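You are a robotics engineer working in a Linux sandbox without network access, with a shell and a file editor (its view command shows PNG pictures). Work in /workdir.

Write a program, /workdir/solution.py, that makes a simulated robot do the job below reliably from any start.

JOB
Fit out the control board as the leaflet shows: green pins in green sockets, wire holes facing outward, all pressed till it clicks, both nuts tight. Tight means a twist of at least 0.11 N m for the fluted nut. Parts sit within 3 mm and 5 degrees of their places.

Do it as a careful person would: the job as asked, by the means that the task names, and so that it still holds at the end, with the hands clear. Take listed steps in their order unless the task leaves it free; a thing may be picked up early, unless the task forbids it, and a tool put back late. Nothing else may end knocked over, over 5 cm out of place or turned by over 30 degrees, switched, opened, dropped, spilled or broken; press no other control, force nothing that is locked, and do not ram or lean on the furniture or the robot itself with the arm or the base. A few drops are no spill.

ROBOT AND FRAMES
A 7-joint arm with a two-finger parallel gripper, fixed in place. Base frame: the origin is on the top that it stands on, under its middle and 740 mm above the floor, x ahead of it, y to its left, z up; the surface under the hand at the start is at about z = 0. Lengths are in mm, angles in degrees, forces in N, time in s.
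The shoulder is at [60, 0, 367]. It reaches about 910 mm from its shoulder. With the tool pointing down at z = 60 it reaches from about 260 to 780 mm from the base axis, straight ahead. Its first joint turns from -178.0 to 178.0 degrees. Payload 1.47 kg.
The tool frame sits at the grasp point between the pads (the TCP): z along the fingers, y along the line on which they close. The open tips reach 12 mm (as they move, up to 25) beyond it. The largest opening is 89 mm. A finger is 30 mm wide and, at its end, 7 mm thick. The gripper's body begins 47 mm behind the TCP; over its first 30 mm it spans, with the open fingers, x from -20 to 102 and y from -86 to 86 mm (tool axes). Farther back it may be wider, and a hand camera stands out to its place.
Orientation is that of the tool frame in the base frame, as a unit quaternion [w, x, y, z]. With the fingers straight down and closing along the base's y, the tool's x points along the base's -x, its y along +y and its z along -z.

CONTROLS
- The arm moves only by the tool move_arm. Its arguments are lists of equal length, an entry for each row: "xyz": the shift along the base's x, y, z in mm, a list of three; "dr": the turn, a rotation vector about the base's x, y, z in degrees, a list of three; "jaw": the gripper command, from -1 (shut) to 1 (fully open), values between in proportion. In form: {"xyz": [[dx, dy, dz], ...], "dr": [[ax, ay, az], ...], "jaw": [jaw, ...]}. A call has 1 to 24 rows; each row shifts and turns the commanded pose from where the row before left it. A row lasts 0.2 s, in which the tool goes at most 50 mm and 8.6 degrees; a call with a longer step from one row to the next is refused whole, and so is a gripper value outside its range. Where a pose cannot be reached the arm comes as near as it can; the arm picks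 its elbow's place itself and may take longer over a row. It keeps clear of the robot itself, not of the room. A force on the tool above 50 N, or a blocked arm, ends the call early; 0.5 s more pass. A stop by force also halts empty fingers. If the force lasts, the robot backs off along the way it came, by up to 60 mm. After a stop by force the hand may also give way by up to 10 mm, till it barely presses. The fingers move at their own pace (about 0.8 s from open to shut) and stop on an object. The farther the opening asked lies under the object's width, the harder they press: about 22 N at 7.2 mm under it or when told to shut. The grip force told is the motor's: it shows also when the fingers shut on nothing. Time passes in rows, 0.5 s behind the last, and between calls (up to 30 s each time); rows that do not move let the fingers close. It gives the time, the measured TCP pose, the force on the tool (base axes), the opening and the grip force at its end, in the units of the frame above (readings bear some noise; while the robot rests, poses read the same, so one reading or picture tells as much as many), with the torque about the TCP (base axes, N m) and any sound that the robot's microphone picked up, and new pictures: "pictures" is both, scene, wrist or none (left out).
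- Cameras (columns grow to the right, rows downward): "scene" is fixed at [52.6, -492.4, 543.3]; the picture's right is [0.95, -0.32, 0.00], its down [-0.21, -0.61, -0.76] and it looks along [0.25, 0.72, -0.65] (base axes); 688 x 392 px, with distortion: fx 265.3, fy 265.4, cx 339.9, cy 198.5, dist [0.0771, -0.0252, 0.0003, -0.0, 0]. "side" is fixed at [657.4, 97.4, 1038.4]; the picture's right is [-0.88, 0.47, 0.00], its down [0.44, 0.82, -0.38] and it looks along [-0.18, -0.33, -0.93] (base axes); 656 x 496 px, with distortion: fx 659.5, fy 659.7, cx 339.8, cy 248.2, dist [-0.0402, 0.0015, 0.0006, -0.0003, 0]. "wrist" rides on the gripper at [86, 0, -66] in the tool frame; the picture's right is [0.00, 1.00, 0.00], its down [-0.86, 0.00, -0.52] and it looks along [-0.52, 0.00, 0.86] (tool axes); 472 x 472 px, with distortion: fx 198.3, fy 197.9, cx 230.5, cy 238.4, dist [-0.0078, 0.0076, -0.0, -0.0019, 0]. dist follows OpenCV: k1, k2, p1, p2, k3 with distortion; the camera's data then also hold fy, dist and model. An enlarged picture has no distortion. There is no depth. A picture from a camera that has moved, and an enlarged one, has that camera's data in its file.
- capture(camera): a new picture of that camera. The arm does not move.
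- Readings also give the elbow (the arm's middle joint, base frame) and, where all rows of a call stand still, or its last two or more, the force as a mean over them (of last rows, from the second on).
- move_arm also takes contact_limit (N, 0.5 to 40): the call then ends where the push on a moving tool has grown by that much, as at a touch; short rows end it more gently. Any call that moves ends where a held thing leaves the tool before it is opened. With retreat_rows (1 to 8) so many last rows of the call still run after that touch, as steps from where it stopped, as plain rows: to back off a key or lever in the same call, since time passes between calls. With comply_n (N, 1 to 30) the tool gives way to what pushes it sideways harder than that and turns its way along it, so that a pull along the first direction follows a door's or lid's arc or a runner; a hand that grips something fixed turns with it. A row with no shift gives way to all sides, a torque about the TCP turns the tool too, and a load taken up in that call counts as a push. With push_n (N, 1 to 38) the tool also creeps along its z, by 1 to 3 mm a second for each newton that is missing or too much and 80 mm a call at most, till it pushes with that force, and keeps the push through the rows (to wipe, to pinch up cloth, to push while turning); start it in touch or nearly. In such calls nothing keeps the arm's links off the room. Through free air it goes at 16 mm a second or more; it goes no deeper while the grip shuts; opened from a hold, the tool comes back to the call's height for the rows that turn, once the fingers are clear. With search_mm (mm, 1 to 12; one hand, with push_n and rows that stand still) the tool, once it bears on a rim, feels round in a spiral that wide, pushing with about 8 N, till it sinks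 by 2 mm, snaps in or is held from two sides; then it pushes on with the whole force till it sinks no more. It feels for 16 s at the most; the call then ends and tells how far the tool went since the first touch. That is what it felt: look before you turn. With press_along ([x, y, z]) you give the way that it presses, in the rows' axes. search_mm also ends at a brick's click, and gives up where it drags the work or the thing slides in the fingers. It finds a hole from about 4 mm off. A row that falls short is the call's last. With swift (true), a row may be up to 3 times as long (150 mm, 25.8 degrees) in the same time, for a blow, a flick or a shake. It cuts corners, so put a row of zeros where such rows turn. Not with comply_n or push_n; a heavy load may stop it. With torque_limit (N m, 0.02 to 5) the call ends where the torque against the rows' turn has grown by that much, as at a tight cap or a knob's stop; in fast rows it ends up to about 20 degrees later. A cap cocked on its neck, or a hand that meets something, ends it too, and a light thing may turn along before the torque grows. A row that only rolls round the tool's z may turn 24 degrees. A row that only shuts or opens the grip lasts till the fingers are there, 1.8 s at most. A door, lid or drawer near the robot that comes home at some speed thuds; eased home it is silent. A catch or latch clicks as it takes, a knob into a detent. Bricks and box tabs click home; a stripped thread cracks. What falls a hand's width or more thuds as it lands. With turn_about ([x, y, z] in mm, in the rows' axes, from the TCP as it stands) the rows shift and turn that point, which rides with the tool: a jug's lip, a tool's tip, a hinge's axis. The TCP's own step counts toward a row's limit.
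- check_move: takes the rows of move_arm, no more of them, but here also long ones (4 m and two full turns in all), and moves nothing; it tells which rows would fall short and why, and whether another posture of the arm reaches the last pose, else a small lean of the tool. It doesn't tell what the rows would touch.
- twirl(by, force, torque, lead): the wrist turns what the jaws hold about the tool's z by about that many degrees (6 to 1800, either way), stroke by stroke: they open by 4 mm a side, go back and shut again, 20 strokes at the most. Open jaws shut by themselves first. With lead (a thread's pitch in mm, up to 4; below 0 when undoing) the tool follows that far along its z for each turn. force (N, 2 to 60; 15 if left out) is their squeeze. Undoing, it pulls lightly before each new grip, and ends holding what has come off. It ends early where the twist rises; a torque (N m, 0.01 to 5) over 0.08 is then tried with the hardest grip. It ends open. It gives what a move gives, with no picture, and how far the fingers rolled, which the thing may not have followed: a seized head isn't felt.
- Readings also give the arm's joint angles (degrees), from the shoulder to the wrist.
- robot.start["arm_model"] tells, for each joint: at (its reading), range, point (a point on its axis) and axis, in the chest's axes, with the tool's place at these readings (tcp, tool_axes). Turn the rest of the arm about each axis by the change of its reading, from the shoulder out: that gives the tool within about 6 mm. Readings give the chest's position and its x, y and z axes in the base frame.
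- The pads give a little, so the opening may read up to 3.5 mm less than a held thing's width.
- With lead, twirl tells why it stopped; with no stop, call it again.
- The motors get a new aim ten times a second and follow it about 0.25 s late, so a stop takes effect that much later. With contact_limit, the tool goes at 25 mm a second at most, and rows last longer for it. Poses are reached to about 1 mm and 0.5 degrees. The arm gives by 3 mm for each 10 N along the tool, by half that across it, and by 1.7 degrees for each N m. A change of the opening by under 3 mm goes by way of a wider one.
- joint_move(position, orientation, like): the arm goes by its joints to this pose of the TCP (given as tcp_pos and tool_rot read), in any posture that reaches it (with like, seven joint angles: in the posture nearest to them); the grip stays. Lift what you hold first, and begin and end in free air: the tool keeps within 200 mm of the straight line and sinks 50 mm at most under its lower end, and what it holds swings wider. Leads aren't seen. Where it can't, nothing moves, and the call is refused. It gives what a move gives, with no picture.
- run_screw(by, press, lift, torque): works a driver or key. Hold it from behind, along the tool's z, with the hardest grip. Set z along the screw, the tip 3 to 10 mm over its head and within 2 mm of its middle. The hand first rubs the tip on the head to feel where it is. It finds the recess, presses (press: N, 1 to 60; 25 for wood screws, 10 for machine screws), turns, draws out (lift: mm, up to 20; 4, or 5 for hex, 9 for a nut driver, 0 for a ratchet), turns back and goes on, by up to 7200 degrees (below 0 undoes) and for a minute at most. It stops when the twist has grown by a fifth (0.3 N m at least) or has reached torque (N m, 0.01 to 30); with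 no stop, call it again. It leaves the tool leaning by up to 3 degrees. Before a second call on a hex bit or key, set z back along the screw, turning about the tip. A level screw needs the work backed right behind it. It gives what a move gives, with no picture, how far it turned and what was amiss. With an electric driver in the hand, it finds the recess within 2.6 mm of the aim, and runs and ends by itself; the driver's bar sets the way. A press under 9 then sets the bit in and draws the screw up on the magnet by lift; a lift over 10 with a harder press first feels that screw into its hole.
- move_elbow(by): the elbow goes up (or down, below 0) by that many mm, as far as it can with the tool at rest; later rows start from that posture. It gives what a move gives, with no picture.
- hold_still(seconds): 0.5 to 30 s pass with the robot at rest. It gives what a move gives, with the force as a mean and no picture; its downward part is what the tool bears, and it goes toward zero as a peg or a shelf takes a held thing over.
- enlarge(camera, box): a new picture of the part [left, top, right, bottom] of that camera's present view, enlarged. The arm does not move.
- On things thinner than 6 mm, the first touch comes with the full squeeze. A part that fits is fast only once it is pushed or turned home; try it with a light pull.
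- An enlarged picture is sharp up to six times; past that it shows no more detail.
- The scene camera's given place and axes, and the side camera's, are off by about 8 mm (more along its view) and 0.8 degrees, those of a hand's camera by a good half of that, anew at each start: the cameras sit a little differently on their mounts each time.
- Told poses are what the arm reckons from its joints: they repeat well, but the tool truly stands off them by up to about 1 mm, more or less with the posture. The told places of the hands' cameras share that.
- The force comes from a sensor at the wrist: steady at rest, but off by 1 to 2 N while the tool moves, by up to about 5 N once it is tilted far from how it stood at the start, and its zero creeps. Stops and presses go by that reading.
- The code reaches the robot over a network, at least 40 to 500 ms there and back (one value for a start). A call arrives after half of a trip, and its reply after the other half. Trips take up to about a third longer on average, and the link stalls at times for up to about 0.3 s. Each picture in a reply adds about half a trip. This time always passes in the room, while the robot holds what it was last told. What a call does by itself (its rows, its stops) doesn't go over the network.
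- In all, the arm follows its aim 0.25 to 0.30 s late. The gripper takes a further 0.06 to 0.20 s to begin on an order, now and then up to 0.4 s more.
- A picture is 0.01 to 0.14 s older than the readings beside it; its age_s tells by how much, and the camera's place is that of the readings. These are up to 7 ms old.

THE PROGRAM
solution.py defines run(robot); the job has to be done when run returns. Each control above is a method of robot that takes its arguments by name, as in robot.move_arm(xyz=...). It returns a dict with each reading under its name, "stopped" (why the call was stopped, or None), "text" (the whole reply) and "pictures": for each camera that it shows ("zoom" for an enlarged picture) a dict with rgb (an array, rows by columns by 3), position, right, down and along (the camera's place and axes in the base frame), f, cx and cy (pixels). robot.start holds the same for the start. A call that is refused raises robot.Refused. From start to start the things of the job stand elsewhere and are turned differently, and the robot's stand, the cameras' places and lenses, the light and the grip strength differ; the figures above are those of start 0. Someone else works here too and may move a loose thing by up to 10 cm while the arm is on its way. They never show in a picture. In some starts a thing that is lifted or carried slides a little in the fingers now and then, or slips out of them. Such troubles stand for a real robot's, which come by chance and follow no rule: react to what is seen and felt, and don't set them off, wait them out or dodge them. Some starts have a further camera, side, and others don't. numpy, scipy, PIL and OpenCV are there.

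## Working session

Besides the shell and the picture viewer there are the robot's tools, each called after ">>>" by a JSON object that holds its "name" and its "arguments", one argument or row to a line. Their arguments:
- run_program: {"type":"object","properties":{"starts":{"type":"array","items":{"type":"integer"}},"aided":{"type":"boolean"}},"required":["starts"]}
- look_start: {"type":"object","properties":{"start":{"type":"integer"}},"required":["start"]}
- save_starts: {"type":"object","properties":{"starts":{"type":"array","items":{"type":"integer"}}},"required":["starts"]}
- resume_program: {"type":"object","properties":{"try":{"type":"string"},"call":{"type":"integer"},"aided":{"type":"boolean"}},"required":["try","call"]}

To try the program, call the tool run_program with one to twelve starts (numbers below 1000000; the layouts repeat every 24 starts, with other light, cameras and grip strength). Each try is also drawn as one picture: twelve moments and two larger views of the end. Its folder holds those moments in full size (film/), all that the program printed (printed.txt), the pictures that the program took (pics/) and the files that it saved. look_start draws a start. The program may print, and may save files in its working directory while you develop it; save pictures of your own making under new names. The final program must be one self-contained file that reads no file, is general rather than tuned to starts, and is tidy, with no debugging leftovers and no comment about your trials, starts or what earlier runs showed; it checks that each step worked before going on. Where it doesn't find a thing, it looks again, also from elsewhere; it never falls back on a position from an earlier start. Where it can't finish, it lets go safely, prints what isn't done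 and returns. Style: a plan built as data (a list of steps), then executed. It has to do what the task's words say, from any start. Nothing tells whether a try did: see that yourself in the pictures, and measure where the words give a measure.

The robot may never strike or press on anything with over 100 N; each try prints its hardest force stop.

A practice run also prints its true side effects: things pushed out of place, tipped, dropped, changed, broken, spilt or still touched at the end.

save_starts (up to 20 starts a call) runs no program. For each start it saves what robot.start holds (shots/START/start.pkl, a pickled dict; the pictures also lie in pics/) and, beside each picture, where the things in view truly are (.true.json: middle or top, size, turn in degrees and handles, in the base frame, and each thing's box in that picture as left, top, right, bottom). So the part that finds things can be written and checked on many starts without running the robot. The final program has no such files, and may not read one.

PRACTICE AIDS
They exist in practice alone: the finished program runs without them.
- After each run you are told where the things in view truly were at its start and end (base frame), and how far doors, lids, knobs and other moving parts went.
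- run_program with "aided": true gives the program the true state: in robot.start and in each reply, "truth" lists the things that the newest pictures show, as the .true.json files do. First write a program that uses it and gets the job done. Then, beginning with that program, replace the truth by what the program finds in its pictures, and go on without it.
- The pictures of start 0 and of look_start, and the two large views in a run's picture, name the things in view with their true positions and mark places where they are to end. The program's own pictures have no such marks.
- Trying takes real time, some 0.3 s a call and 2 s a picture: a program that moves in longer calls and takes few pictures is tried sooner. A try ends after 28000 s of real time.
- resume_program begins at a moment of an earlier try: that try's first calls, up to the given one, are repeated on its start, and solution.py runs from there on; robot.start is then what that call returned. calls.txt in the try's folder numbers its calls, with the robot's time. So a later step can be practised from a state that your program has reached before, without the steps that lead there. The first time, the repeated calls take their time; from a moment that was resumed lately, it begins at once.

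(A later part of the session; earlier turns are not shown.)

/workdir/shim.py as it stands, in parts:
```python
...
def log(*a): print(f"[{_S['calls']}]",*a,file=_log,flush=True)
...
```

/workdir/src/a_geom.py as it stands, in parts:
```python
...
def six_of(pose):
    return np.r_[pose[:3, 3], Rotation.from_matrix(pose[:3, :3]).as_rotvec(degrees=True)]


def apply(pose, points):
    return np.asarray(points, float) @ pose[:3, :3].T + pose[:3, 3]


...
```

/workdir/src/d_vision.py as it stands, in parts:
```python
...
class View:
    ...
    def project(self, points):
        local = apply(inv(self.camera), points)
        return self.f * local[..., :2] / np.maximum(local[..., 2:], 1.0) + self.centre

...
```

```bash
cd /workdir && cat src/i_scout.py src/j_hand.py
```

```text
# ---------------------------------------------------------------- looking round

def stereo_points(first, second, hand):
    """Points in space, and their colours, from two views taken side by side."""
    baseline = second.camera[:3, 3] - first.camera[:3, 3]
    right = baseline / norm(baseline)
    down = np.cross(first.camera[:3, 2] + second.camera[:3, 2], right)
    axes = np.c_[right, down / norm(down), np.cross(right, down / norm(down))]
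    span, (width, height) = 128, first.size
    rays = np.dstack([*((np.mgrid[-span:width, 0:height].T - first.size / 2) / first.f).transpose(2, 0, 1), np.ones((height, width + span))]) @ axes.T
    images, masks = [], []
    for view in (first, second):
        pixels = view.project(view.camera[:3, 3] + 500 * rays)
        images.append(np.clip(view.sample(pixels) * 120, 0, 255).astype(np.uint8))
        masks.append(view.shows(pixels, 4) & ~view.lookup(hand, pixels))
    matcher = cv2.StereoSGBM_create(0, span, 5, 600, 2400, 1, 0, 15, 150, 1, cv2.STEREO_SGBM_MODE_HH)
    disparity = matcher.compute(*images) / 16
    rows, columns = np.nonzero((disparity > 8) & masks[0])
    both = masks[1][rows, np.maximum(columns - disparity[rows, columns].astype(int), 0)]
    rows, columns = rows[both], columns[both]
    points = first.camera[:3, 3] + rays[rows, columns] * first.f * norm(baseline) / disparity[rows, columns, None]
    return points, images[0][rows, columns] / 120 - 0.05


def solid_part(points, cell=10.0):
    """The cells that many points fall in and that hang together in large lumps."""
    cells, counts = np.unique(np.rint(points / cell).astype(int), axis=0, return_counts=True)
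    cells = cells[counts >= 3]
    grid = np.zeros(np.ptp(cells, axis=0) + 1, bool)
    index = tuple((cells - cells.min(0)).T)
    grid[index] = True
    lumps = ndimage.label(grid, np.ones((3, 3, 3)))[0][index]
    return cells[np.bincount(lumps)[lumps] > 40] * cell


def blobs(view, mask, least, most, height):
    """Place and area of the patches of a mask whose area in mm² is within bounds; large ones first."""
    closed = cv2.morphologyEx(mask.astype(np.uint8), cv2.MORPH_CLOSE, np.ones((3, 3)))
    _, _, stats, centres = cv2.connectedComponentsWithStats(closed)
    places = view.on_level(centres, height)[1:]
    areas = stats[1:, cv2.CC_STAT_AREA] * (view.depth(places) / view.f) ** 2
    return [(places[k], areas[k]) for k in np.argsort(-areas) if least < areas[k] < most]


def ring(centre, radius):
    around = np.radians(np.arange(0, 360, 15))
    return centre + radius * np.c_[np.cos(around), np.sin(around), 0 * around]


def silhouette(scene, view, margin=0):
    """The pixels that the bodies of a scene may cover."""
    mask = np.zeros(view.size[::-1], np.uint8)
    for body, pose in scene:
        if view.depth(apply(pose, body.points)).min() > 20:
            cv2.fillConvexPoly(mask, cv2.convexHull(view.project(apply(pose, body.points)).astype(np.int32)), 1)
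    return cv2.dilate(mask, np.ones((2 * margin + 1,) * 2)) > 0


class Scout:
    """Moves the hand about, maps the bench and finds the board and the parts."""

    def __init__(self, arm, eye, room):
        self.arm, self.eye, self.room, self.pairs, self.tiles, self.level = arm, eye, room, {}, {}, None
        self.bearing = heading(arm.pose[:3, 3] - arm.kinematics.foot)

    def station(self, bearing, outer):
        radius, lean = (450, 25) if outer else (370, 0)
        return shift(*self.arm.kinematics.foot) @ turn(z=bearing) @ shift(radius, 0, 345) @ turn(z=180) @ turn(y=lean) @ TOOL_DOWN

    def viewpoint(self, target, yaw, lean, distance):
        tool = turn(z=yaw) @ turn(y=lean) @ TOOL_DOWN
        return shift(*(target - apply(tool @ self.eye.mount, [0, 0, distance]))) @ tool

    def stations(self):
        return [(self.bearing + a, True) for a in (-50, -25, 0, 25, 50)] + [(self.bearing + a, False) for a in (45, 15, -15, -45)]

    def travel(self, goal, joints=None, load=None):
        """Takes the hand to a pose in free air, over higher ground where the direct way is not clear."""
        arm, room = self.arm, self.room
        joints = room.posture(goal) if joints is None else joints
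        if joints is None:
            raise Trouble("the hand can't get there")
        boxes, points = hand_boxes(arm.opening, arm.opening), room.obstacles()
        boxes = boxes if load is None else np.r_[boxes, [[load.min(0), load.max(0)]]]
        raised = [shift(z=np.clip(260 - pose[2, 3], 0, 110)) @ pose for pose in (arm.pose, goal)]
        up, down = [(pose, arm.kinematics.refine(pose, near)) for pose, near in zip(raised, (arm.joints, joints))]
        high = [(pose, room.posture(pose)) for pose in (self.station(self.bearing, False) @ shift(z=60), self.station(self.bearing, False))]
        detours = [[], [up], [down], [up, down]] + [way for top in high for way in ([top], [up, top], [top, down], [up, top, down])]
        for extra, detour in product((22, 6), detours):
            legs = detour + [(goal, joints)]
            postures = [arm.joints] + [posture for _, posture in legs]
            if all(p is not None for p in postures) and all(room.way_is_clear(a, b, boxes, points, extra) for a, b in zip(postures, postures[1:])):
                for pose, posture in legs:
                    arm.swing(posture, pose)
                return
        raise Trouble("no clear way was found")

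    def visit(self, goal):
        """Takes the empty hand to a pose from which to look; False if there is no room or no way."""
        if room_ahead(goal, hand_boxes(FULL_OPENING, FULL_OPENING), self.room.obstacles() + [0, 0, 0, 20], 0, np.zeros(1))[0] < 0:
            return False
        try:
            self.travel(goal)
        except Trouble:
            return False
        return True

    def take_pair(self, bearing, outer):
        views = [self.eye.whole_view() for aside in (-3.5, 3.5) if self.visit(self.station(bearing + aside, outer))]
        if len(views) == 2:
            self.pairs[bearing, outer] = views, self.eye.hand_mask(views[1]), self.eye.error
        return len(views) == 2

    def map_tall_things(self):
        found = []
        for views, hand, error in self.pairs.values():
            found.append(stereo_points(*[view.moved(inv(error) @ self.eye.error) for view in views], hand)[0])
        points = np.concatenate(found)
        self.level = solid_part(points[np.abs(points[:, 2]) < 10] * [1, 1, 0])
        points = points[(points[:, 2] > 28) & (norm(points - self.arm.kinematics.foot, axis=1) < 1050)]
        for body, pose in self.room.scene():
            points = points[~is_within(body, pose, points, 22)]
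        self.room.set_tall(solid_part(points))

    def learn_bench_colour(self, views, hand):
        points, colours = stereo_points(*views, hand)
        level = colours[np.abs(points[:, 2]) < 22]
        if len(level) > 5000:
            self.eye.bench = np.median(level, axis=0) * views[0].bench
        return len(level) > 5000

    def spot_board(self, sag):
        view = self.eye.whole_view()
        for place, _ in blobs(view, colour_evidence(view.image)[..., COLOUR_NAMES.index("pcb")] > 0.3, 2500, 30000, PCB_TOP):
            sighting = search(BOARD, [np.eye(4)], self.eye.look(place, 165), place, 70, sag=sag)
            if sighting.quality > 0.45 and sighting.agreement > 0.4:
                return sighting.pose
        return None

    def find_board(self):
        for aside in (0, 30, -30, 60, -60, 90, -90, 15, -15, 45, -45):
            place = (self.bearing + aside, True)
            if self.take_pair(*place) and self.learn_bench_colour(*self.pairs[place][:2]):
                self.room.board = self.spot_board(8)
                if self.room.board is not None:
                    return
        raise Trouble("the control board was not found")

    def calibrate(self):
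        """Measures how the camera sits on the hand, from the board seen from several sides and from the fingers."""
        arm, eye, room = self.arm, self.eye, self.room
        flat = levelled(room.board)
        target, sightings = apply(flat, [0, -15, PCB_TOP]), []

        def add(body, pose, view, leeway, slack, known):
            sighting = sight(body, pose, view, leeway, slack=slack)
            fit = fit_pose(body, sighting.pose, view, leeway, reaches=(4, 3))
            if fit.quality > (0.58 if known is None else 0.42):
                sightings.append((view.camera @ inv(eye.error), view.camera, body, fit, known))
                eye.error, room.board = solve_mount(sightings, flat)

        for yaw, lean in ((180, 25), (215, 0), (260, 0), (300, 0), (180, 0), (140, 0), (100, 0), (60, 0)):
            tool = self.viewpoint(target, self.bearing + yaw, lean, 300)
            if self.visit(tool):
                add(BOARD, room.board, eye.look(target, 105), [8, 8, 8, 1, 1, 1.5], 12 if len(sightings) < 3 else 5, None)
        if len(sightings) < 3:
            raise Trouble("the board was not seen clearly from enough sides")
        self.travel(self.station(self.bearing + 15, True))
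        for opening in (45, 30, 18):
            arm.grip(opening)
            add(fingers_body(arm.opening), arm.pose, eye.look(apply(arm.pose, [8, 0, 10]), opening / 2 + 20), [2, 2, 2, 0.3, 0.3, 0.3], 2.5, arm.pose)
        arm.grip(FULL_OPENING)

    def hunt(self, wanted, place, any_rest):
        """Looks from one station for parts of the wanted kinds; a kind is struck off as it is found."""
        if self.visit(self.station(*place)):
            view = self.eye.enlarge(self.eye.width * np.array([0.5, 0.29 if place[1] else 0.38]), self.eye.width / 4)
            self.tiles[place] = view, self.pick_out(wanted, view, any_rest)

    def pick_out(self, wanted, view, any_rest):
        """Takes a closer look at each patch of a wanted colour on the bench; gives the mask of bare bench."""
        evidence, hidden = colour_evidence(view.image), self.eye.hand_mask(view)
        bare = ~hidden & (evidence[..., 1:].max(-1) < 0.25)
        hidden |= silhouette(self.room.board_scene(), view)
        for kind in list(dict.fromkeys(wanted)):
            body, mask = kind.body, (evidence[..., kind.colours].max(-1) > 0.3) & ~hidden
            for spot, area in blobs(view, mask, 0.15 * body.radius ** 2, 4 * body.radius ** 2, body.middle[2] / 2):
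                known = any(is_within(t.kind.body, t.pose, [spot], 4)[0] for t in self.room.loose if t.kind is not BRACKET or kind is BRACKET)
                if kind in wanted and not known and view.lookup(bare, view.project(ring(spot, 0.75 * np.sqrt(area) + 9))).mean() > 0.3:
                    close = self.eye.look(spot, 1.4 * body.radius + 10)
                    others = [(fingers_body(self.arm.opening), self.arm.pose)] + self.room.scene()
                    sighting = search(body, kind.rests if any_rest else kind.rests[:1], close, spot, 0.5 * body.radius + 5, others)
                    if sighting.is_convincing():
                        self.room.loose.append(Thing(kind, sighting.pose))
                        wanted.remove(kind)
        return bare

    def map_clutter(self):
        """Sorts the bench into bare places and those where something unknown lies."""
        grid = np.mgrid[-900:900:3.0, -900:900:3.0, 3:4].reshape(3, -1).T + self.arm.kinematics.foot
        seen, bare = np.zeros((2, len(grid)), bool)
        for view, mask in self.tiles.values():
            pixels = view.project(grid)
            shown = view.shows(pixels) & (view.depth(grid) > 50)
            seen[shown] |= ~view.lookup(silhouette(self.room.scene(), view, 3), pixels[shown])
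            bare[shown] |= view.lookup(mask, pixels[shown])
        unknown = (seen & ~bare).reshape(600, 600)
        unknown = ndimage.binary_opening(unknown, np.ones((2, 2))) & ~ndimage.binary_erosion(unknown, iterations=5)
        unknown, bare = grid[unknown.ravel()], thinned(grid[bare], 15)
        for body, pose in self.room.scene():
            unknown = unknown[~is_within(body, pose, unknown, 6)]
        self.room.clutter = thinned(unknown, 4) + 7 * UP
        tree = KDTree(self.level)
        self.room.bare = bare[np.all([tree.query(bare + offset)[0] < 20 for offset in ring(0, 45)[::3]], axis=0)]

    def look_down_on(self, place, radius):
        """A picture from well above a place, or None if the hand can't get there."""
        bearing = heading(place - self.arm.kinematics.foot)
        for lean, yaw in product((15, 35), (180, 220, 140, 260, 100)):
            if self.visit(self.viewpoint(place, bearing + yaw, lean, 340)):
                self.arm.grip(FULL_OPENING)
                return self.eye.look(place, radius)
        return None

    def follow_board(self):
        """Makes sure of the board's place, and looks round for it if it has been moved."""
        room, known = self.room, self.room.board
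        view = self.look_down_on(apply(known, [0, -15, PCB_TOP]), 125)
        if view:
            sighting = sight(BOARD, levelled(known), view, [5, 5, 1, 0.15, 0.15, 3], room.scene()[1:], 10)
            if sighting.quality > 0.55 and sighting.agreement > 0.4:
                return room.move_board(sighting.pose)
        for place in sorted(self.stations(), key=lambda place: abs(place[0] - self.bearing)):
            pose = self.spot_board(0.5) if self.visit(self.station(*place)) else None
            if pose is not None:
                return room.move_board(pose)
        raise Trouble("the control board was not found again")

    def seek(self, kind, near):
        """Looks again for a part, however it may lie: first round a place, then from every station."""
        wanted, view = [kind], self.look_down_on(near, 170)
        if view:
            self.pick_out(wanted, view, True)
        for place in self.stations():
            if wanted:
                self.hunt(wanted, place, True)

    def survey(self, kinds):
        self.arm.move(shift(z=max(0.0, 380 - self.arm.pose[2, 3])) @ self.arm.pose)
        self.find_board()
        self.bearing = heading(self.room.board[:3, 3] - self.arm.kinematics.foot)
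        for place in self.stations():
            self.take_pair(*place)
        self.map_tall_things()
        self.calibrate()
        self.map_tall_things()
        wanted = list(kinds)
        for place in self.stations():
            self.hunt(wanted, place, False)
        for place in self.stations():
            if wanted:
                self.hunt(wanted, (place[0] + 12, place[1]), True)
        self.map_tall_things()
        self.map_clutter()


# ---------------------------------------------------------------- picking up and setting down

SQUEEZE = 8.0
AT_REST, ASKEW = [3, 3, 0.02, 0.05, 0.05, 4], [3, 3, 3, 8, 8, 4]


class Hold:
    """A part in the fingers: its pose in the tool frame, as first taken and as it is now."""

    def __init__(self, thing, width, pose, marks):
        self.thing, self.body, self.width, self.marks = thing, thing.kind.body, width, marks
        self.taken, self.pose = pose, pose

    def tool_for(self, pose):
        return pose @ inv(self.pose)


def farthest_shift(body, before, after):
    return norm(apply(before, body.points) - apply(after, body.points), axis=1).max()


class Hand:
    """Takes parts from the bench and moves them about, by sight and touch."""

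    def __init__(self, robot):
        self.arm = Arm(robot)
        self.eye, self.room = Eye(robot, self.arm), Room(self.arm.kinematics)
        self.scout, self.hold, self.lost = Scout(self.arm, self.eye, self.room), None, []

    def scene(self, without=None):
        return [(fingers_body(self.arm.opening), self.arm.pose)] + self.room.scene(without)

    def look_at(self, body, pose, margin=5):
        return self.eye.look(apply(pose, body.middle), 1.15 * body.radius + margin)

    def has_room(self, tool, width, opening):
        """Whether the hand can get to a pose along its own axis without touching anything."""
        points = self.room.obstacles() - [0, 0, 0, 0.8]
        return (room_ahead(tool, hand_boxes(width, opening), points, 0, np.zeros(1), DRAW_BACK)[0] > -1
                and self.room.posture(tool, hover_over(tool)) is not None)

    def hover(self, tool):
        joints = self.room.posture(tool, hover_over(tool))
        if joints is None:
            raise Trouble("the place is out of reach")
        self.scout.travel(hover_over(tool), joints, self.hold and apply(self.hold.pose, self.hold.body.points))

    def feel_way(self, goal, tries=1):
        """Goes to a goal close by and stops at any touch; further tries work against the play of the joints."""
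        for _ in range(tries):
            if self.arm.move(goal, pace=5, contact_limit=4):
                raise Trouble(f"the hand was stopped: {self.arm.reading['stopped']}")
            if norm((goal - self.arm.pose)[:2, 3]) < 0.5:
                break

    def lower(self, height, force):
        """Goes down gently to a height of the TCP; True if it met that force on the way."""
        return self.arm.move(shift(z=height - self.arm.pose[2, 3]) @ self.arm.pose, pace=0.8, contact_limit=force) is not None

    def draw_back(self):
        away = hover_over(self.arm.pose)
        if not self.arm.move(self.arm.pose @ shift(z=-25), pace=5, contact_limit=8):
            self.arm.move(away)

    def check_board(self, point, radius, slack):
        room, hold = self.room, self.hold
        view = self.eye.look(point, radius)
        others = self.scene()[:1] + room.scene()[1:] + ([(hold.body, self.arm.pose @ hold.pose)] if hold else [])
        sighting = sight(BOARD, levelled(room.board), view, [2, 2, 1, 0.15, 0.15, 0.7], others, slack)
        if sighting.quality < 0.35 or sighting.agreement < 0.3:
            raise Trouble("the board is not where it was seen")
        room.move_board(sighting.pose)

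    def look_again(self, thing, slack):
        """Brings the pose of a loose part up to date; with much slack it may also have tilted, turned or toppled."""
        kind, body = thing.kind, thing.kind.body
        view, others = self.look_at(body, thing.pose, 2 * slack), self.scene(thing)
        best = sight(body, thing.pose, view, AT_REST, others, slack)
        if slack > 3:
            rests = kind.rests[:1] if best.quality > 0.6 else kind.rests
            rival = search(body, rests, view, thing.middle(), 2 * slack, others)
            best = rival if rival.merit() > best.merit() + 0.08 else best
            rival = sight(body, best.pose, view, ASKEW, others)
            best = rival if rival.merit() > best.merit() + 0.12 else best
        if best.quality < 0.6 and not best.is_convincing():
            self.room.loose.remove(thing)
            self.lost.append(thing)
            raise Trouble(f"the {kind.name} is not where it was expected")
        thing.pose = best.pose

    def pick_up(self, thing, carry):
        """Takes a part with the planned grip; False if it lies otherwise than the plan assumed."""
        arm, body, planned, barred = self.arm, thing.kind.body, thing.pose, thing.barred
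        thing.barred = barred | thing.kind.grips_like(carry.key)
        self.hover(planned @ carry.tool)
        arm.grip(carry.width + FINGER_PLAY)
        if self.room.is_on_board(thing):
            self.check_board(thing.middle(), 70, 5)
        self.look_again(thing, 4)
        if farthest_shift(body, planned, thing.pose) > 3 + 0.05 * body.radius:
            thing.barred = barred
            return False
        self.feel_way(thing.pose @ carry.tool @ shift(z=-28))
        self.look_again(thing, 2)
        self.close_on(thing, carry)
        thing.barred = barred
        lifted = hover_over(arm.pose)
        if arm.move(shift(z=LIFT) @ arm.pose, pace=5, contact_limit=8) or arm.move(lifted, pace=15) or not self.is_holding():
            raise Trouble(f"the {thing.kind.name} did not come up with the hand")
        return True

    def close_on(self, thing, carry):
        arm, body = self.arm, thing.kind.body
        goal, bottom = thing.pose @ carry.tool, apply(thing.pose, body.points)[:, 2].min()
        self.feel_way(shift(z=3) @ goal, tries=3)
        on_bench = bottom < 2 and apply(goal, fingers_body(carry.width).points)[:, 2].min() < bottom + 1.5
        if self.lower(goal[2, 3] - (2.5 if on_bench else 0), 2.5):
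            if arm.pose[2, 3] > goal[2, 3] + 2.5:
                raise Trouble("the fingers were stopped short of the part")
            if on_bench:
                felt = shift(z=apply(arm.pose, fingers_body(arm.opening).points)[:, 2].min() - bottom)
                thing.pose, goal = felt @ thing.pose, felt @ goal
            arm.move(shift(z=0.2 + tip_reach(carry.width) - tip_reach(arm.opening)) @ arm.pose)
        arm.grip(carry.width - SQUEEZE)
        if not -3.5 < arm.opening - carry.width < 2:
            arm.grip(carry.width + FINGER_PLAY)
            raise Trouble(f"the fingers did not close on the {thing.kind.name} as planned")
        view, others = self.look_at(body, thing.pose), self.scene(thing)
        centred = carry.tool @ motion(six_of(inv(goal) @ arm.pose) * [1, 0, 1, 0, 1, 0])
        standing = sight(body, arm.pose @ inv(centred), view, [1.5, 1.5, 0.03, 0.1, 0.1, 1.5], others, 1.5)
        marks = edge_marks(body, standing.pose, view, fingers_body(arm.opening), arm.pose)
        self.room.loose.remove(thing)
        self.hold = Hold(thing, arm.opening, inv(arm.pose) @ standing.pose, marks)

    def is_holding(self):
        return self.hold is not None and self.arm.opening > self.hold.width - 0.75 * SQUEEZE

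    def check_hold(self):
        """Looks how the part sits in the fingers; True if it has slid, and then the hold is brought up to date."""
        arm, hold = self.arm, self.hold
        if not self.is_holding():
            raise Trouble(f"the {hold.thing.kind.name} has slipped out of the fingers")
        view = self.look_at(hold.body, arm.pose @ hold.taken)
        if len(hold.marks.points) > 20:
            slide, gain = slide_of(hold.marks, view, arm.pose)
            hold.pose = slide @ hold.taken if gain > 0.1 else hold.taken
        return farthest_shift(hold.body, hold.taken, hold.pose) > 1

    def give_up_hold(self, pose):
        thing, self.hold = self.hold.thing, None
        thing.pose, thing.barred = pose, frozenset()
        self.room.loose.append(thing)

    def let_go(self, pose):
        self.arm.grip(self.hold.width + FINGER_PLAY)
        self.give_up_hold(pose)
        self.draw_back()

    def set_down(self, pose):
        hold = self.hold
        self.hover(pose @ inv(hold.taken))
        if self.room.is_on_board(Thing(hold.thing.kind, pose)):
            board = self.room.board
            self.check_board(pose[:3, 3], 70, 5)
            pose = self.room.board @ inv(board) @ pose
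        follow = self.check_hold() and self.has_room(hold.tool_for(pose), hold.width, hold.width + FINGER_PLAY)
        goal = pose @ inv(hold.pose if follow else hold.taken)
        self.feel_way(shift(z=LIFT) @ goal)
        self.feel_way(shift(z=8) @ goal)
        self.lower(goal[2, 3] - 3, 2.5)
        self.let_go(pose)
        self.look_again(hold.thing, 4)
```

```bash
cd /workdir && cat src/k_fit.py src/l_plan.py shim.py t_steps.py build.py lg.py
```

```text
# ---------------------------------------------------------------- fitting parts

# seat: the part's pose on the board. rise: how far above that it first meets its socket or stud.
Step = namedtuple("Step", "name kind seat rise finish")
TIGHT, THREAD_PITCH, STROKE = 0.15, 0.8, 160
TRIES = 8


class Fitter(Hand):
    """Carries out the steps of the plan, and tries again where one goes wrong."""

    def line_up(self, step, seat):
        """Brings the held part to just above its place; gives the height of the TCP when it is home."""
        hold, room = self.hold, self.room
        self.hover(hold.tool_for(room.board @ seat))
        for gap, slack in ((7, 5), (2, 2)):
            if self.check_hold() and not self.has_room(hold.tool_for(room.board @ seat), hold.width, hold.width + FINGER_PLAY):
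                raise Trouble("the part has slid too far in the fingers")
            self.check_board((room.board @ seat)[:3, 3] + step.rise * UP, max(55, hold.body.radius + 10), slack)
            self.feel_way(hold.tool_for(room.board @ shift(z=step.rise + gap) @ seat), tries=1 if gap > 2 else 4)
        return hold.tool_for(room.board @ seat)[2, 3]

    def height_left(self, step, seat):
        """How far the held part still is above its seat; it must stand straight over it."""
        if self.arm.clicked:
            return 0.0
        self.check_hold()
        offset = six_of(inv(self.room.board @ seat) @ self.arm.pose @ self.hold.pose)
        if norm(offset[:2]) > 5 or norm(offset[3:5]) > 10:
            raise Trouble("the part has been pushed askew")
        return max(offset[2], 0.0)

    def start_in(self, step, seat, force):
        """Lowers the held part into its socket or onto its stud and lets go; feels round if it lands on the rim."""
        arm = self.arm
        home = self.line_up(step, seat)
        arm.clicked = False
        self.lower(home - 5, force)
        left = self.height_left(step, seat)
        if left > step.rise - 2:
            arm.wait(4, push_n=force, search_mm=3, press_along=[0, 0, -1])
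            if not arm.clicked:
                self.lower(home - 5, force / 2)
            left = self.height_left(step, seat)
        if left > step.rise - 2:
            raise Trouble("the part found no way in")
        self.let_go(self.room.board @ shift(z=left) @ seat)

    def slip_on(self, step, seat):
        self.start_in(step, seat, 5)

    def click_in(self, step, seat):
        thing = self.hold.thing
        self.start_in(step, seat, 9)
        if not self.arm.clicked:
            self.press_home(step, thing)

    def press_home(self, step, thing):
        """Presses on the part's top with the fingertips."""
        arm, body = self.arm, step.kind.body
        opening = max(0.0, 2 * body.high[:2].min() - 16)
        thing.pose = self.room.board @ step.seat
        top = thing.pose @ shift(z=body.high[2] + tip_reach(opening))
        tools = [top @ turn(z=yaw) @ TOOL_DOWN for yaw in (0, 180, 25, -25, 155, -155)]
        tool = next((tool for tool in tools if self.has_room(shift(z=3) @ tool, opening, opening)), None)
        if tool is None:
            raise Trouble("there is no room to press the part")
        arm.grip(opening)
        self.hover(tool)
        self.check_board(thing.pose[:3, 3], 55, 3)
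        tool = self.room.board @ step.seat @ inv(thing.pose) @ tool
        self.feel_way(shift(z=step.rise + 3) @ tool, tries=3)
        self.lower(tool[2, 3] - 7, 14)
        proud = arm.pose[2, 3] - tool[2, 3]
        self.draw_back()
        if not arm.clicked and abs(proud) > 1:
            raise Trouble("the part did not click home")

    def with_turning_room(self, step):
        """The nut's seat, turned so that the hand has room for whole strokes from there."""
        hold, board = self.hold, self.room.board
        seats = [step.seat @ turn(z=yaw) for yaw in range(0, 360, 15)]
        for seat in sorted(seats, key=lambda seat: norm(six_of(inv(self.arm.pose) @ hold.tool_for(board @ seat))[3:])):
            sweep = [hold.tool_for(board @ shift(z=2) @ seat @ turn(z=-yaw)) for yaw in range(-10, STROKE + 20, 20)]
            if self.room.posture(*sweep) is not None and all(self.has_room(tool, hold.width, hold.width + 12) for tool in sweep):
                return seat
        raise Trouble("there is no room to turn the nut")

    def screw_on(self, step, _):
        arm, hold = self.arm, self.hold
        home = self.line_up(step, self.with_turning_room(step))
        self.lower(home, 3)
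        seat, start = self.room.board @ step.seat, arm.pose
        if not self.is_holding():
            raise Trouble("the nut has slipped out of the fingers")
        arm.rows(np.zeros((20, 3)), [[0, 0, -STROKE / 20]] * 20, push_n=4, turn_about=((seat - start)[:3, 3] * [1, 1, 0]).tolist())
        arm.grip(hold.width + 10)
        self.give_up_hold(shift(z=step.rise) @ seat)
        for _ in range(4):
            self.feel_way(shift(*seat[:2, 3], arm.pose[2, 3]) @ turn(z=heading(start[:, 1]) - 90) @ turn(y=180), tries=3)
            if arm.twirl(900, TIGHT, THREAD_PITCH):
                break
        else:
            raise Trouble("the nut did not get tight")
        self.draw_back()

    def check_fitted(self, step, thing):
        room, body = self.room, step.kind.body
        thing.pose = room.board @ step.seat
        self.check_board(thing.pose[:3, 3], max(55, body.radius + 10), 3)
        thing.pose = room.board @ step.seat
        view, others = self.look_at(body, thing.pose), self.scene(thing)
        turns = (0, 12, 24) if step.kind is NUT else (0,)
        best = max((sight(body, thing.pose @ turn(z=yaw), view, [0.3, 0.3, 2, 1, 1, 3], others) for yaw in turns), key=Sighting.merit)
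        if best.merit() < 0.35 or best.pose[2, 3] - thing.pose[2, 3] > 2.5:
            raise Trouble("the part is not seen in its place")
        room.loose.remove(thing)
        room.fitted.append((step.kind, step.seat))

    def choose(self, step):
        """The part to take for a step, and how; one that lies on the board comes first."""
        room = self.room
        things = [thing for thing in room.loose if thing.kind is step.kind]
        things = list(filter(room.is_on_board, things)) or things
        things.sort(key=lambda thing: abs(norm(thing.middle() - self.arm.kinematics.foot) - 500))
        for firm, thing in product((step.kind.firm, 0.6 * step.kind.firm), things):
            carry = Planner(room, thing, step.seat, firm).first_carry()
            if carry:
                return thing, carry
        for thing in things:
            thing.barred = frozenset()
        if not things:
            self.lost.append(Thing(step.kind, room.board))
        raise Trouble(f"no {step.kind.name} was found that can be taken")

    def attempt(self, step):
        for _ in range(8):
            thing, carry = self.choose(step)
            if not self.pick_up(thing, carry):
                continue
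            if carry.goal.onward:
                self.set_down(carry.goal.pose)
            else:
                step.finish(self, step, inv(self.room.board) @ carry.goal.pose)
                return self.check_fitted(step, thing)
        raise Trouble("the part could not be brought into a fit grip")

    def free_hand(self):
        """Gets the hand clear and empty; what it still holds goes back to where it lay, or to a spare spot."""
        arm, hold = self.arm, self.hold
        if self.is_holding():
            if arm.move(shift(z=max(0.0, 135 - arm.pose[2, 3])) @ arm.pose, pace=5, contact_limit=8) and self.is_holding():
                return self.let_go(arm.pose @ hold.pose)
        if self.is_holding():
            origin, foot = hold.thing.pose, self.arm.kinematics.foot
            spots = self.room.spare_spots()
            if spots:
                swing = heading(spots[0] - foot) - heading(origin[:3, 3] - foot)
                hold.thing.pose = shift(*(spots[0] - origin[:3, 3])[:2]) @ turned_about(origin[:3, 3], z=swing) @ origin
            return self.set_down(origin)
        if hold:
            self.lost.append(Thing(hold.thing.kind, arm.pose @ hold.pose))
            self.hold = None
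        if arm.pose[2, 3] < 120:
            self.draw_back()

    def recover(self):
        self.free_hand()
        self.scout.follow_board()
        while self.lost:
            thing = self.lost.pop()
            self.scout.seek(thing.kind, thing.middle() * [1, 1, 0])

    def carry_out(self, step):
        for tried in range(TRIES):
            try:
                if tried:
                    self.recover()
                return self.attempt(step)
            except Trouble as trouble:
                print(f"{step.name}: {trouble}")
        raise Trouble(f"{step.name} failed {TRIES} times")

    def withdraw(self):
        for _ in range(3):
            try:
                self.free_hand()
                return self.scout.travel(self.scout.station(self.scout.bearing, False))
            except Trouble as trouble:
                print(f"withdrawing: {trouble}")


# ---------------------------------------------------------------- the plan

def module(name, kind, socket):
    return Step(name, kind, shift(*socket, SOCKET_TOP - 6.1), 6.1, Fitter.click_in)


def plug(name, kind, socket, depth):
    return Step(name, kind, shift(*socket, POCKET_TOP - depth), depth, Fitter.click_in)


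def on_studs(name, kind, place, height, finish):
    return Step(name, kind, shift(*place, height), STUD_TOP - height, finish)


BRACKET_MIDDLE, SPACER_TOP = np.mean(STUDS, axis=0), PCB_TOP + 31.8
BRACKET_TOP = SPACER_TOP + 8
PLAN = [
    module("driver in X", AXIS_DRIVER, DRIVER_SOCKETS[0]),
    module("driver in Y", AXIS_DRIVER, DRIVER_SOCKETS[1]),
    module("driver in Z", AXIS_DRIVER, DRIVER_SOCKETS[2]),
    module("driver in E0", EXTRUDER_DRIVER, DRIVER_SOCKETS[3]),
    module("driver in E1", EXTRUDER_DRIVER, DRIVER_SOCKETS[4]),
    plug("terminal block in IN", GREEN_TERMINAL, TERMINAL_SOCKETS[0], 8),
    plug("terminal block in BED", GREEN_TERMINAL, TERMINAL_SOCKETS[1], 8),
    plug("terminal block in HOT", ORANGE_TERMINAL, TERMINAL_SOCKETS[2], 8),
    plug("fuse in 15A", BLUE_FUSE, FUSE_SOCKETS[0], 6.7),
    plug("fuse in 10A", RED_FUSE, FUSE_SOCKETS[1], 6.7),
    module("radio module", RADIO, RADIO_SOCKET),
    on_studs("first spacer", SPACER, STUDS[0], PCB_TOP, Fitter.slip_on),
    on_studs("second spacer", SPACER, STUDS[1], PCB_TOP, Fitter.slip_on),
    on_studs("fan bracket", BRACKET, BRACKET_MIDDLE, SPACER_TOP, Fitter.slip_on),
    on_studs("first nut", NUT, STUDS[0], BRACKET_TOP, Fitter.screw_on),
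    on_studs("second nut", NUT, STUDS[1], BRACKET_TOP, Fitter.screw_on),
    Step("fan", FAN, shift(*BRACKET_MIDDLE, BRACKET_TOP), 5, Fitter.click_in),
]


def run(robot):
    fitter, done = Fitter(robot), 0
    try:
        fitter.scout.survey([step.kind for step in PLAN])
        for step in PLAN:
            fitter.carry_out(step)
            done += 1
    except Trouble as trouble:
        print(f"Stopped: {trouble}.")
    fitter.withdraw()
    print("Not done: " + ", ".join(step.name for step in PLAN[done:]) if PLAN[done:] else "The board is fitted out.")
# ---- dev shim
import pickle as _pk, time as _tm, os as _os, traceback as _tb
np.set_printoptions(suppress=True,linewidth=200,precision=2)
_log=open('log.txt','w'); _n=[0]; _S={'calls':0}
def log(*a): print(f"[{_S['calls']}]",*a,file=_log,flush=True)
def _overlay(view,scene,name):
    rgb=np.clip((view.image-0.05)*view.bench,0,255); im=(255*(rgb[:,:,::-1]/255.)**0.75).astype(np.uint8).copy()
    b,p=scene[0]; e=visible_edges(b,p,list(scene[1:]),view,step=4)
    for u in e.pixels: cv2.circle(im,tuple(np.round(u).astype(int).tolist()),0,(0,255,255),-1)
    cv2.imwrite(f'v{_S["calls"]:04d}_{name}.jpg',im)
def _name(body):
    for k,v in globals().items():
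        if isinstance(v,Kind) and v.body is body: return k
    return 'BOARD' if body is BOARD else 'FINGERS'
_sight=sight; _search=search
def sight(body,pose,view,leeway,others=(),*a,**k):
    s=_sight(body,pose,view,leeway,others,*a,**k); _S['view']=view
    if not _S.get('in'):
        log('  sight',_name(body),'d',apply(s.pose,body.middle)-apply(pose,body.middle),six_of(s.pose@inv(pose))[3:],'q %.2f a %.2f'%s[1:3]); _overlay(view,[(body,s.pose)]+list(others),_name(body))
    return s
def search(body,rests,view,near,within,others=(),*a,**k):
    _S['in']=1; t=_tm.time(); s=_search(body,rests,view,near,within,others,*a,**k); _S['in']=0
    log('  search',_name(body),len(rests),'at',apply(s.pose,body.middle),'yaw %.0f tilt %.0f'%(heading(s.pose[:,0]),angle_between(s.pose[:3,2],UP)),'q %.2f a %.2f'%s[1:3],'%.1fs'%(_tm.time()-t)); _overlay(view,[(body,s.pose)]+list(others),'s_'+_name(body))
    return s
class _Robot:
    def __init__(s,r): s.r=r; s.start=r.start; s.Refused=r.Refused
    def __getattr__(s,n):
        def f(**k):
            _S['calls']+=1
            try: r=getattr(s.r,n)(**k)
            except s.Refused as e: log(n,'REFUSED',str(e)[:200]); raise
            if 'truth' in r and n=='enlarge': _S['truth']=r['truth']
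            if n=='enlarge' and not _S.get('k'): _S['k']=1; log('enlarge keys',list(r))
            if n=='enlarge' and 'heard' in r: log('enlarge HEARD',r['heard'])
            if n!='enlarge':
                o={a:b for a,b in k.items() if a not in('xyz','dr','jaw','position','orientation','like')}
                extra={a:b for a,b in r.items() if a not in s.start and a not in('truth','mean force','stops so far') and not a.startswith('stopped') and not a.startswith('joints allow')}
                log(n,len(k.get('xyz',[])) or '',o or '','t',r['time'],r['tcp_pos'],'F',r['contact_force'],'w',r['gripper_width'],r['gripper_force'],'j',np.round(r['joint angles']).astype(int) if n=='joint_move' else '',(r['stopped'] or '')[:140],extra or '','')
            return r
        return f
def _trace(cls,name,fmt):
    f=getattr(cls,name)
    def g(s,*a,**k):
        t=_tm.time()
        try: r=f(s,*a,**k)
        except Trouble as e: log('!!',name,'TROUBLE',e); raise
        log('--',name,fmt(s,a,r),'%.0fs'%(_tm.time()-t)); return r
    setattr(cls,name,g)
def _truth(p):
    T=_S.get('truth')
    if not T: return ''
    L=T if isinstance(T,list) else T.get('things',[])
    if not L: return ''
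    t=min(L,key=lambda t:norm(np.array(t['centre'])-p)); return f"TRUE {t['name']} d {np.array(t['centre'])-p} yaw {t['yaw']} tilt {t['tilt']}"
if 'Fitter' in globals():
    _ln=lambda T:'%.0f'%angle_between(T[:3,2],-UP)
    _hp=lambda s:apply(s.arm.pose@s.hold.pose,s.hold.body.middle)
    _trace(Fitter,'choose',lambda s,a,r:f"{a[0].name}: at {r[0].middle()} lean {_ln(r[0].pose@r[1].tool)}/{_ln(r[1].goal.pose@r[1].tool)} w {r[1].width} area {r[1].area:.0f} {'STAGE' if r[1].goal.onward else ''}")
    _trace(Hand,'close_on',lambda s,a,r:f"vs plan {six_of(s.hold.pose@a[1].tool)} bias {apply(s.hold.seen,s.hold.body.middle)-apply(s.hold.pose,s.hold.body.middle)} z {a[0].pose[2,3]:.1f} {_truth(_hp(s))}")
    _trace(Hand,'check_hold',lambda s,a,r:f"{'SLID '+str(apply(s.hold.pose,s.hold.body.middle)-apply(s.hold.taken,s.hold.body.middle))+str(six_of(s.hold.pose@inv(s.hold.taken))[3:]) if r else ''} {_truth(_hp(s))}")
    def _flip(s,a,r):
        t=a[0]
        if len(t.kind.symmetries)>1: return _truth(t.middle())
        _S['in']=1; m=[sight(t.kind.body,t.pose@turn(z=y),_S['view'],ON_BENCH,s.scene(t),2) for y in (0,180)]; _S['in']=0
        return 'flip q %.2f/%.2f a %.2f/%.2f'%(m[0][1],m[1][1],m[0][2],m[1][2])+' yaw %.0f '%heading(t.pose[:,0])+_truth(t.middle())
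    _trace(Hand,'look_again',_flip)
    _trace(Fitter,'line_up',lambda s,a,r:f"home {r:.1f}")
    _trace(Hand,'set_down',lambda s,a,r:"")
    _trace(Fitter,'press_home',lambda s,a,r:"")
    _trace(Fitter,'recover',lambda s,a,r:"")
    _trace(Scout,'seek',lambda s,a,r:a[0].name)
    _trace(Scout,'survey',lambda s,a,r:f"{len(s.room.loose)} parts, err {six_of(s.eye.error)}")
    _trace(Fitter,'attempt',lambda s,a,r:"DONE "+a[0].name)
    _survey=Scout.survey
    def _sv(s,kinds):
        _survey(s,kinds); room=s.room
        _pk.dump(dict(error=s.eye.error,bench=s.eye.bench,board=room.board,loose=[(_name(t.kind.body),t.pose) for t in room.loose],tall=room.tall,clutter=room.clutter,bare=room.bare,bearing=s.bearing,start={k:v for k,v in s.arm.robot.start.items() if k!='pictures'}),open('world.pkl','wb'))
    Scout.survey=_sv
if 'run' in globals():
    _run=run
    def run(robot):
        t=_tm.time()
        try: _run(_Robot(robot))
        finally: print('real %.0f s'%(_tm.time()-t))
def _load(fitter,robot):
    import glob
    for f in glob.glob('/workdir/data/world*.pkl'):
        w=_pk.load(open(f,'rb'))
        if np.allclose(w['start']['tcp_pos'],robot.start['tcp_pos'],atol=.3) and np.allclose(w['start']['joint angles'],robot.start['joint angles'],atol=.3): break
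    else: raise SystemExit('no world')
    room=fitter.room; room.board=w['board']; room.tall=w['tall']; room.tall_tree=KDTree(room.tall); room.clutter=w['clutter']; room.bare=w['bare']
    room.loose=[Thing(globals()[n],p) for n,p in w['loose']]
    for t in room.loose:
        if t.kind is SPACER: room.clutter=room.clutter[norm((room.clutter-t.middle())[:,:2],axis=1)>40]
    fitter.eye.error=w['error']; fitter.eye.bench=w['bench']; fitter.scout.bearing=w['bearing']
    fitter.arm.move(shift(z=max(0.0, 380 - fitter.arm.pose[2, 3])) @ fitter.arm.pose)
    T=fitter.scout.station(w['bearing']+30,True); fitter.arm.swing(room.posture(T),T)
def run(robot):
    robot=_Robot(robot); t=_tm.time(); fitter=Fitter(robot); _load(fitter,robot)
    try:
        for k in eval(open('/workdir/steps.txt').read()): fitter.carry_out(PLAN[k])
    except Trouble as e: print('NOT DONE',e)
    fitter.withdraw()
    print('real %.0f'%(_tm.time()-t))
import glob,sys
code=''.join(open(f).read() for f in sorted(glob.glob('/workdir/src/*.py'))).rstrip()+'\n'
for extra in sys.argv[1:]: code+='\n\n'+open(f'/workdir/{extra}').read()
open('/workdir/solution.py','w').write(code)
import sys,re
L=open(f'runs/{sys.argv[1]}/log.txt').read().split('\n'); a,b=int(sys.argv[2]),int(sys.argv[3]); brief=len(sys.argv)>4
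n=0
for l in L:
    m=re.match(r'\[(\d+)\]',l)
    if m: n=int(m[1])
    if a<=n<=b:
        if re.search(r"move_arm (1 |2 \{'contact_limit': 4\}) ?t .* j\s*$",l) and (brief or 'contact' in l): continue
        if brief and re.search(r"(move_arm|joint_move) .* j\s*(\[.*\])?\s*$",l): continue
        l=re.sub(r"\{'contact_limit': ([\d.]+)\}",r"c\1",l).replace('move_arm','m').replace('joint_move','J').replace(', ',' ')
        print(re.sub(r' +',' ',l)[:int(__import__('os').environ.get('W',170))])
```

```bash
cd /workdir && python3 - <<'E'
s=open('shim.py').read()
s=s.replace(" bias {apply(s.hold.seen,s.hold.body.middle)-apply(s.hold.pose,s.hold.body.middle)}"," marks {len(s.hold.marks.points)}")
s=s.replace("ON_BENCH","AT_REST")
s=s.replace("class _Robot:","""_slide_of=slide_of
def slide_of(marks,view,tool):
    t=_tm.time(); m,g=_slide_of(marks,view,tool); c=marks.points.mean(0)
    log('  slide',apply(m,c)-c,'pitch %.1f gain %.3f n %d %.1fs'%(six_of(m)[4],g,len(marks.points),_tm.time()-t))
    rgb=np.clip((view.image-0.05)*view.bench,0,255); im=(255*(rgb[:,:,::-1]/255.)**0.75).astype(np.uint8).copy()
    for u in view.project(apply(tool,marks.points)): cv2.circle(im,tuple(np.round(u).astype(int).tolist()),0,(0,255,255),-1)
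    for u in view.project(apply(tool@m,marks.points)): cv2.circle(im,tuple(np.round(u).astype(int).tolist()),0,(255,0,255),-1)
    cv2.imwrite(f'v{_S["calls"]:04d}_slide.jpg',im)
    _pk.dump(dict(points=marks.points,normals=marks.normals,rgb=np.rint(rgb).astype(np.uint8),camera=view.camera,f=view.f,centre=view.centre,bench=view.bench,tool=tool,truth=_S.get('truth')),open(f's{_S["calls"]:04d}.pkl','wb'))
    return m,g
class _Robot:""")
s=s.replace("np.round(r['joint angles']).astype(int) if n=='joint_move' else ''","(str(np.round(r['joint angles']).astype(int))+(' DEV %.0f'%np.abs(np.array(r['joint angles'])-k['like']).max() if np.abs(np.array(r['joint angles'])-k['like']).max()>25 else '')) if n=='joint_move' else ''")
open('shim.py','w').write(s)
E
echo "[5,6,7,8,9,10]" > steps.txt; python3 build.py shim.py t_steps.py; python3 -c "import solution"
```

```text
(no output)
```

>>> {"name": "run_program", "arguments": {
  "starts": [0,1],
  "aided": true
}}

```text
start 0: the program ran to its end; ended at 721 s after 467 calls; force stops 0; side effects: none; picture: runs/019_start0/film.png
truly, at the start (base frame, mm): control board middle [455.0, -267.0, 31.0], turned 176.0 degrees; tall spacer middle [569.0, -123.0, 16.0], turned 70.0 degrees; tall spacer middle [766.0, -412.0, 16.0], turned -148.0 degrees; fan bracket middle [285.0, -295.0, 7.0], turned -92.0 degrees; axis driver middle [648.0, -263.0, 11.0], turned 144.0 degrees; axis driver middle [646.0, -83.0, 11.0], turned 150.0 degrees; axis driver middle [710.0, -171.0, 11.0], turned 11.0 degrees; extruder driver middle [649.0, -199.0, 11.0], turned -46.0 degrees; extruder driver middle [329.0, -57.0, 11.0], turned -19.0 degrees; radio module middle [593.0, -348.0, 7.0], turned 104.0 degrees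; terminal block middle [112.0, -177.0, 12.0], turned -62.0 degrees; terminal block middle [482.0, -72.0, 12.0], turned 101.0 degrees; terminal block middle [292.0, -45.0, 12.0], turned -133.0 degrees; flat fuse middle [217.0, -253.0, 3.0], turned -57.0 degrees; flat fuse middle [410.0, -84.0, 3.0], turned -171.0 degrees; fluted nut middle [126.0, -321.0, 6.0], turned -53.0 degrees
truly, at the end (base frame, mm): control board middle [454.0, -267.0, 31.0], turned 176.0 degrees; tall spacer middle [569.0, -123.0, 16.0], turned 70.0 degrees; tall spacer middle [766.0, -412.0, 16.0], turned -148.0 degrees; fan bracket middle [285.0, -295.0, 7.0], turned -92.0 degrees; axis driver middle [648.0, -263.0, 11.0], turned 144.0 degrees; axis driver middle [646.0, -83.0, 11.0], turned 150.0 degrees; axis driver middle [710.0, -171.0, 11.0], turned 11.0 degrees; extruder driver middle [649.0, -199.0, 11.0], turned -46.0 degrees; extruder driver middle [329.0, -57.0, 11.0], turned -19.0 degrees; radio module middle [593.0, -348.0, 7.0], turned 104.0 degrees; terminal block middle [502.0, -209.0, 28.0], turned 177.0 degrees; terminal block middle [532.0, -211.0, 28.0], turned 176.0 degrees; terminal block middle [472.0, -207.0, 28.0], turned 177.0 degrees; flat fuse middle [456.0, -207.0, 19.0], turned -4.0 degrees; flat fuse middle [410.0, -84.0, 3.0], turned -171.0 degrees; fluted nut middle [126.0, -321.0, 6.0], turned -53.0 degrees
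terminal block in IN: the green terminal block is not where it was expected
fuse in 15A: the part did not click home
fuse in 15A: the part did not click home
fuse in 15A: the part did not click home
fuse in 15A: the part did not click home
fuse in 15A: the part did not click home
fuse in 15A: the blue fuse is not where it was expected
fuse in 15A: no blue fuse was found that can be taken
fuse in 15A: no blue fuse was found that can be taken
NOT DONE fuse in 15A failed 8 times
real 409

start 1: the program ran to its end; ended at 524 s after 385 calls; force stops 0; side effects: none; picture: runs/019_start1/film.png
truly, at the start (base frame, mm): control board middle [497.0, -333.0, 31.0], turned 177.0 degrees; tall spacer middle [660.0, -336.0, 16.0], turned 76.0 degrees; tall spacer middle [612.0, -101.0, 16.0], turned -170.0 degrees; fan bracket middle [337.0, -342.0, 7.0], turned -93.0 degrees; axis driver middle [647.0, -267.0, 11.0], turned 148.0 degrees; axis driver middle [741.0, -359.0, 11.0], turned -122.0 degrees; axis driver middle [637.0, -186.0, 11.0], turned 101.0 degrees; extruder driver middle [699.0, -156.0, 11.0], turned 7.0 degrees; extruder driver middle [658.0, -47.0, 11.0], turned -164.0 degrees; radio module middle [724.0, -287.0, 7.0], turned -161.0 degrees; terminal block middle [207.0, -251.0, 12.0], turned -122.0 degrees; terminal block middle [393.0, -160.0, 12.0], turned 118.0 degrees; terminal block middle [588.0, -147.0, 12.0], turned 119.0 degrees; flat fuse middle [363.0, -21.0, 3.0], turned -20.0 degrees; flat fuse middle [544.0, -172.0, 3.0], turned -106.0 degrees; fluted nut middle [156.0, -205.0, 6.0], turned 75.0 degrees
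truly, at the end (base frame, mm): control board middle [497.0, -333.0, 31.0], turned 177.0 degrees; tall spacer middle [660.0, -336.0, 16.0], turned 76.0 degrees; tall spacer middle [612.0, -101.0, 16.0], turned -170.0 degrees; fan bracket middle [337.0, -342.0, 7.0], turned -93.0 degrees; axis driver middle [647.0, -267.0, 11.0], turned 148.0 degrees; axis driver middle [741.0, -359.0, 11.0], turned -122.0 degrees; axis driver middle [637.0, -186.0, 11.0], turned 101.0 degrees; extruder driver middle [699.0, -156.0, 11.0], turned 7.0 degrees; extruder driver middle [658.0, -47.0, 11.0], turned -164.0 degrees; radio module middle [724.0, -287.0, 7.0], turned -161.0 degrees; terminal block middle [544.0, -274.0, 28.0], turned 177.0 degrees; terminal block middle [574.0, -276.0, 28.0], turned 177.0 degrees; terminal block middle [514.0, -273.0, 28.0], turned 177.0 degrees; flat fuse middle [497.0, -271.0, 19.0], turned -3.0 degrees; flat fuse middle [544.0, -172.0, 3.0], turned -106.0 degrees; fluted nut middle [156.0, -205.0, 6.0], turned 75.0 degrees
fuse in 15A: the blue fuse is not where it was expected
fuse in 15A: the part did not click home
fuse in 15A: the blue fuse is not where it was expected
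fuse in 15A: no blue fuse was found that can be taken
fuse in 15A: no blue fuse was found that can be taken
fuse in 15A: no blue fuse was found that can be taken
fuse in 15A: no blue fuse was found that can be taken
fuse in 15A: no blue fuse was found that can be taken
NOT DONE fuse in 15A failed 8 times
real 301
```

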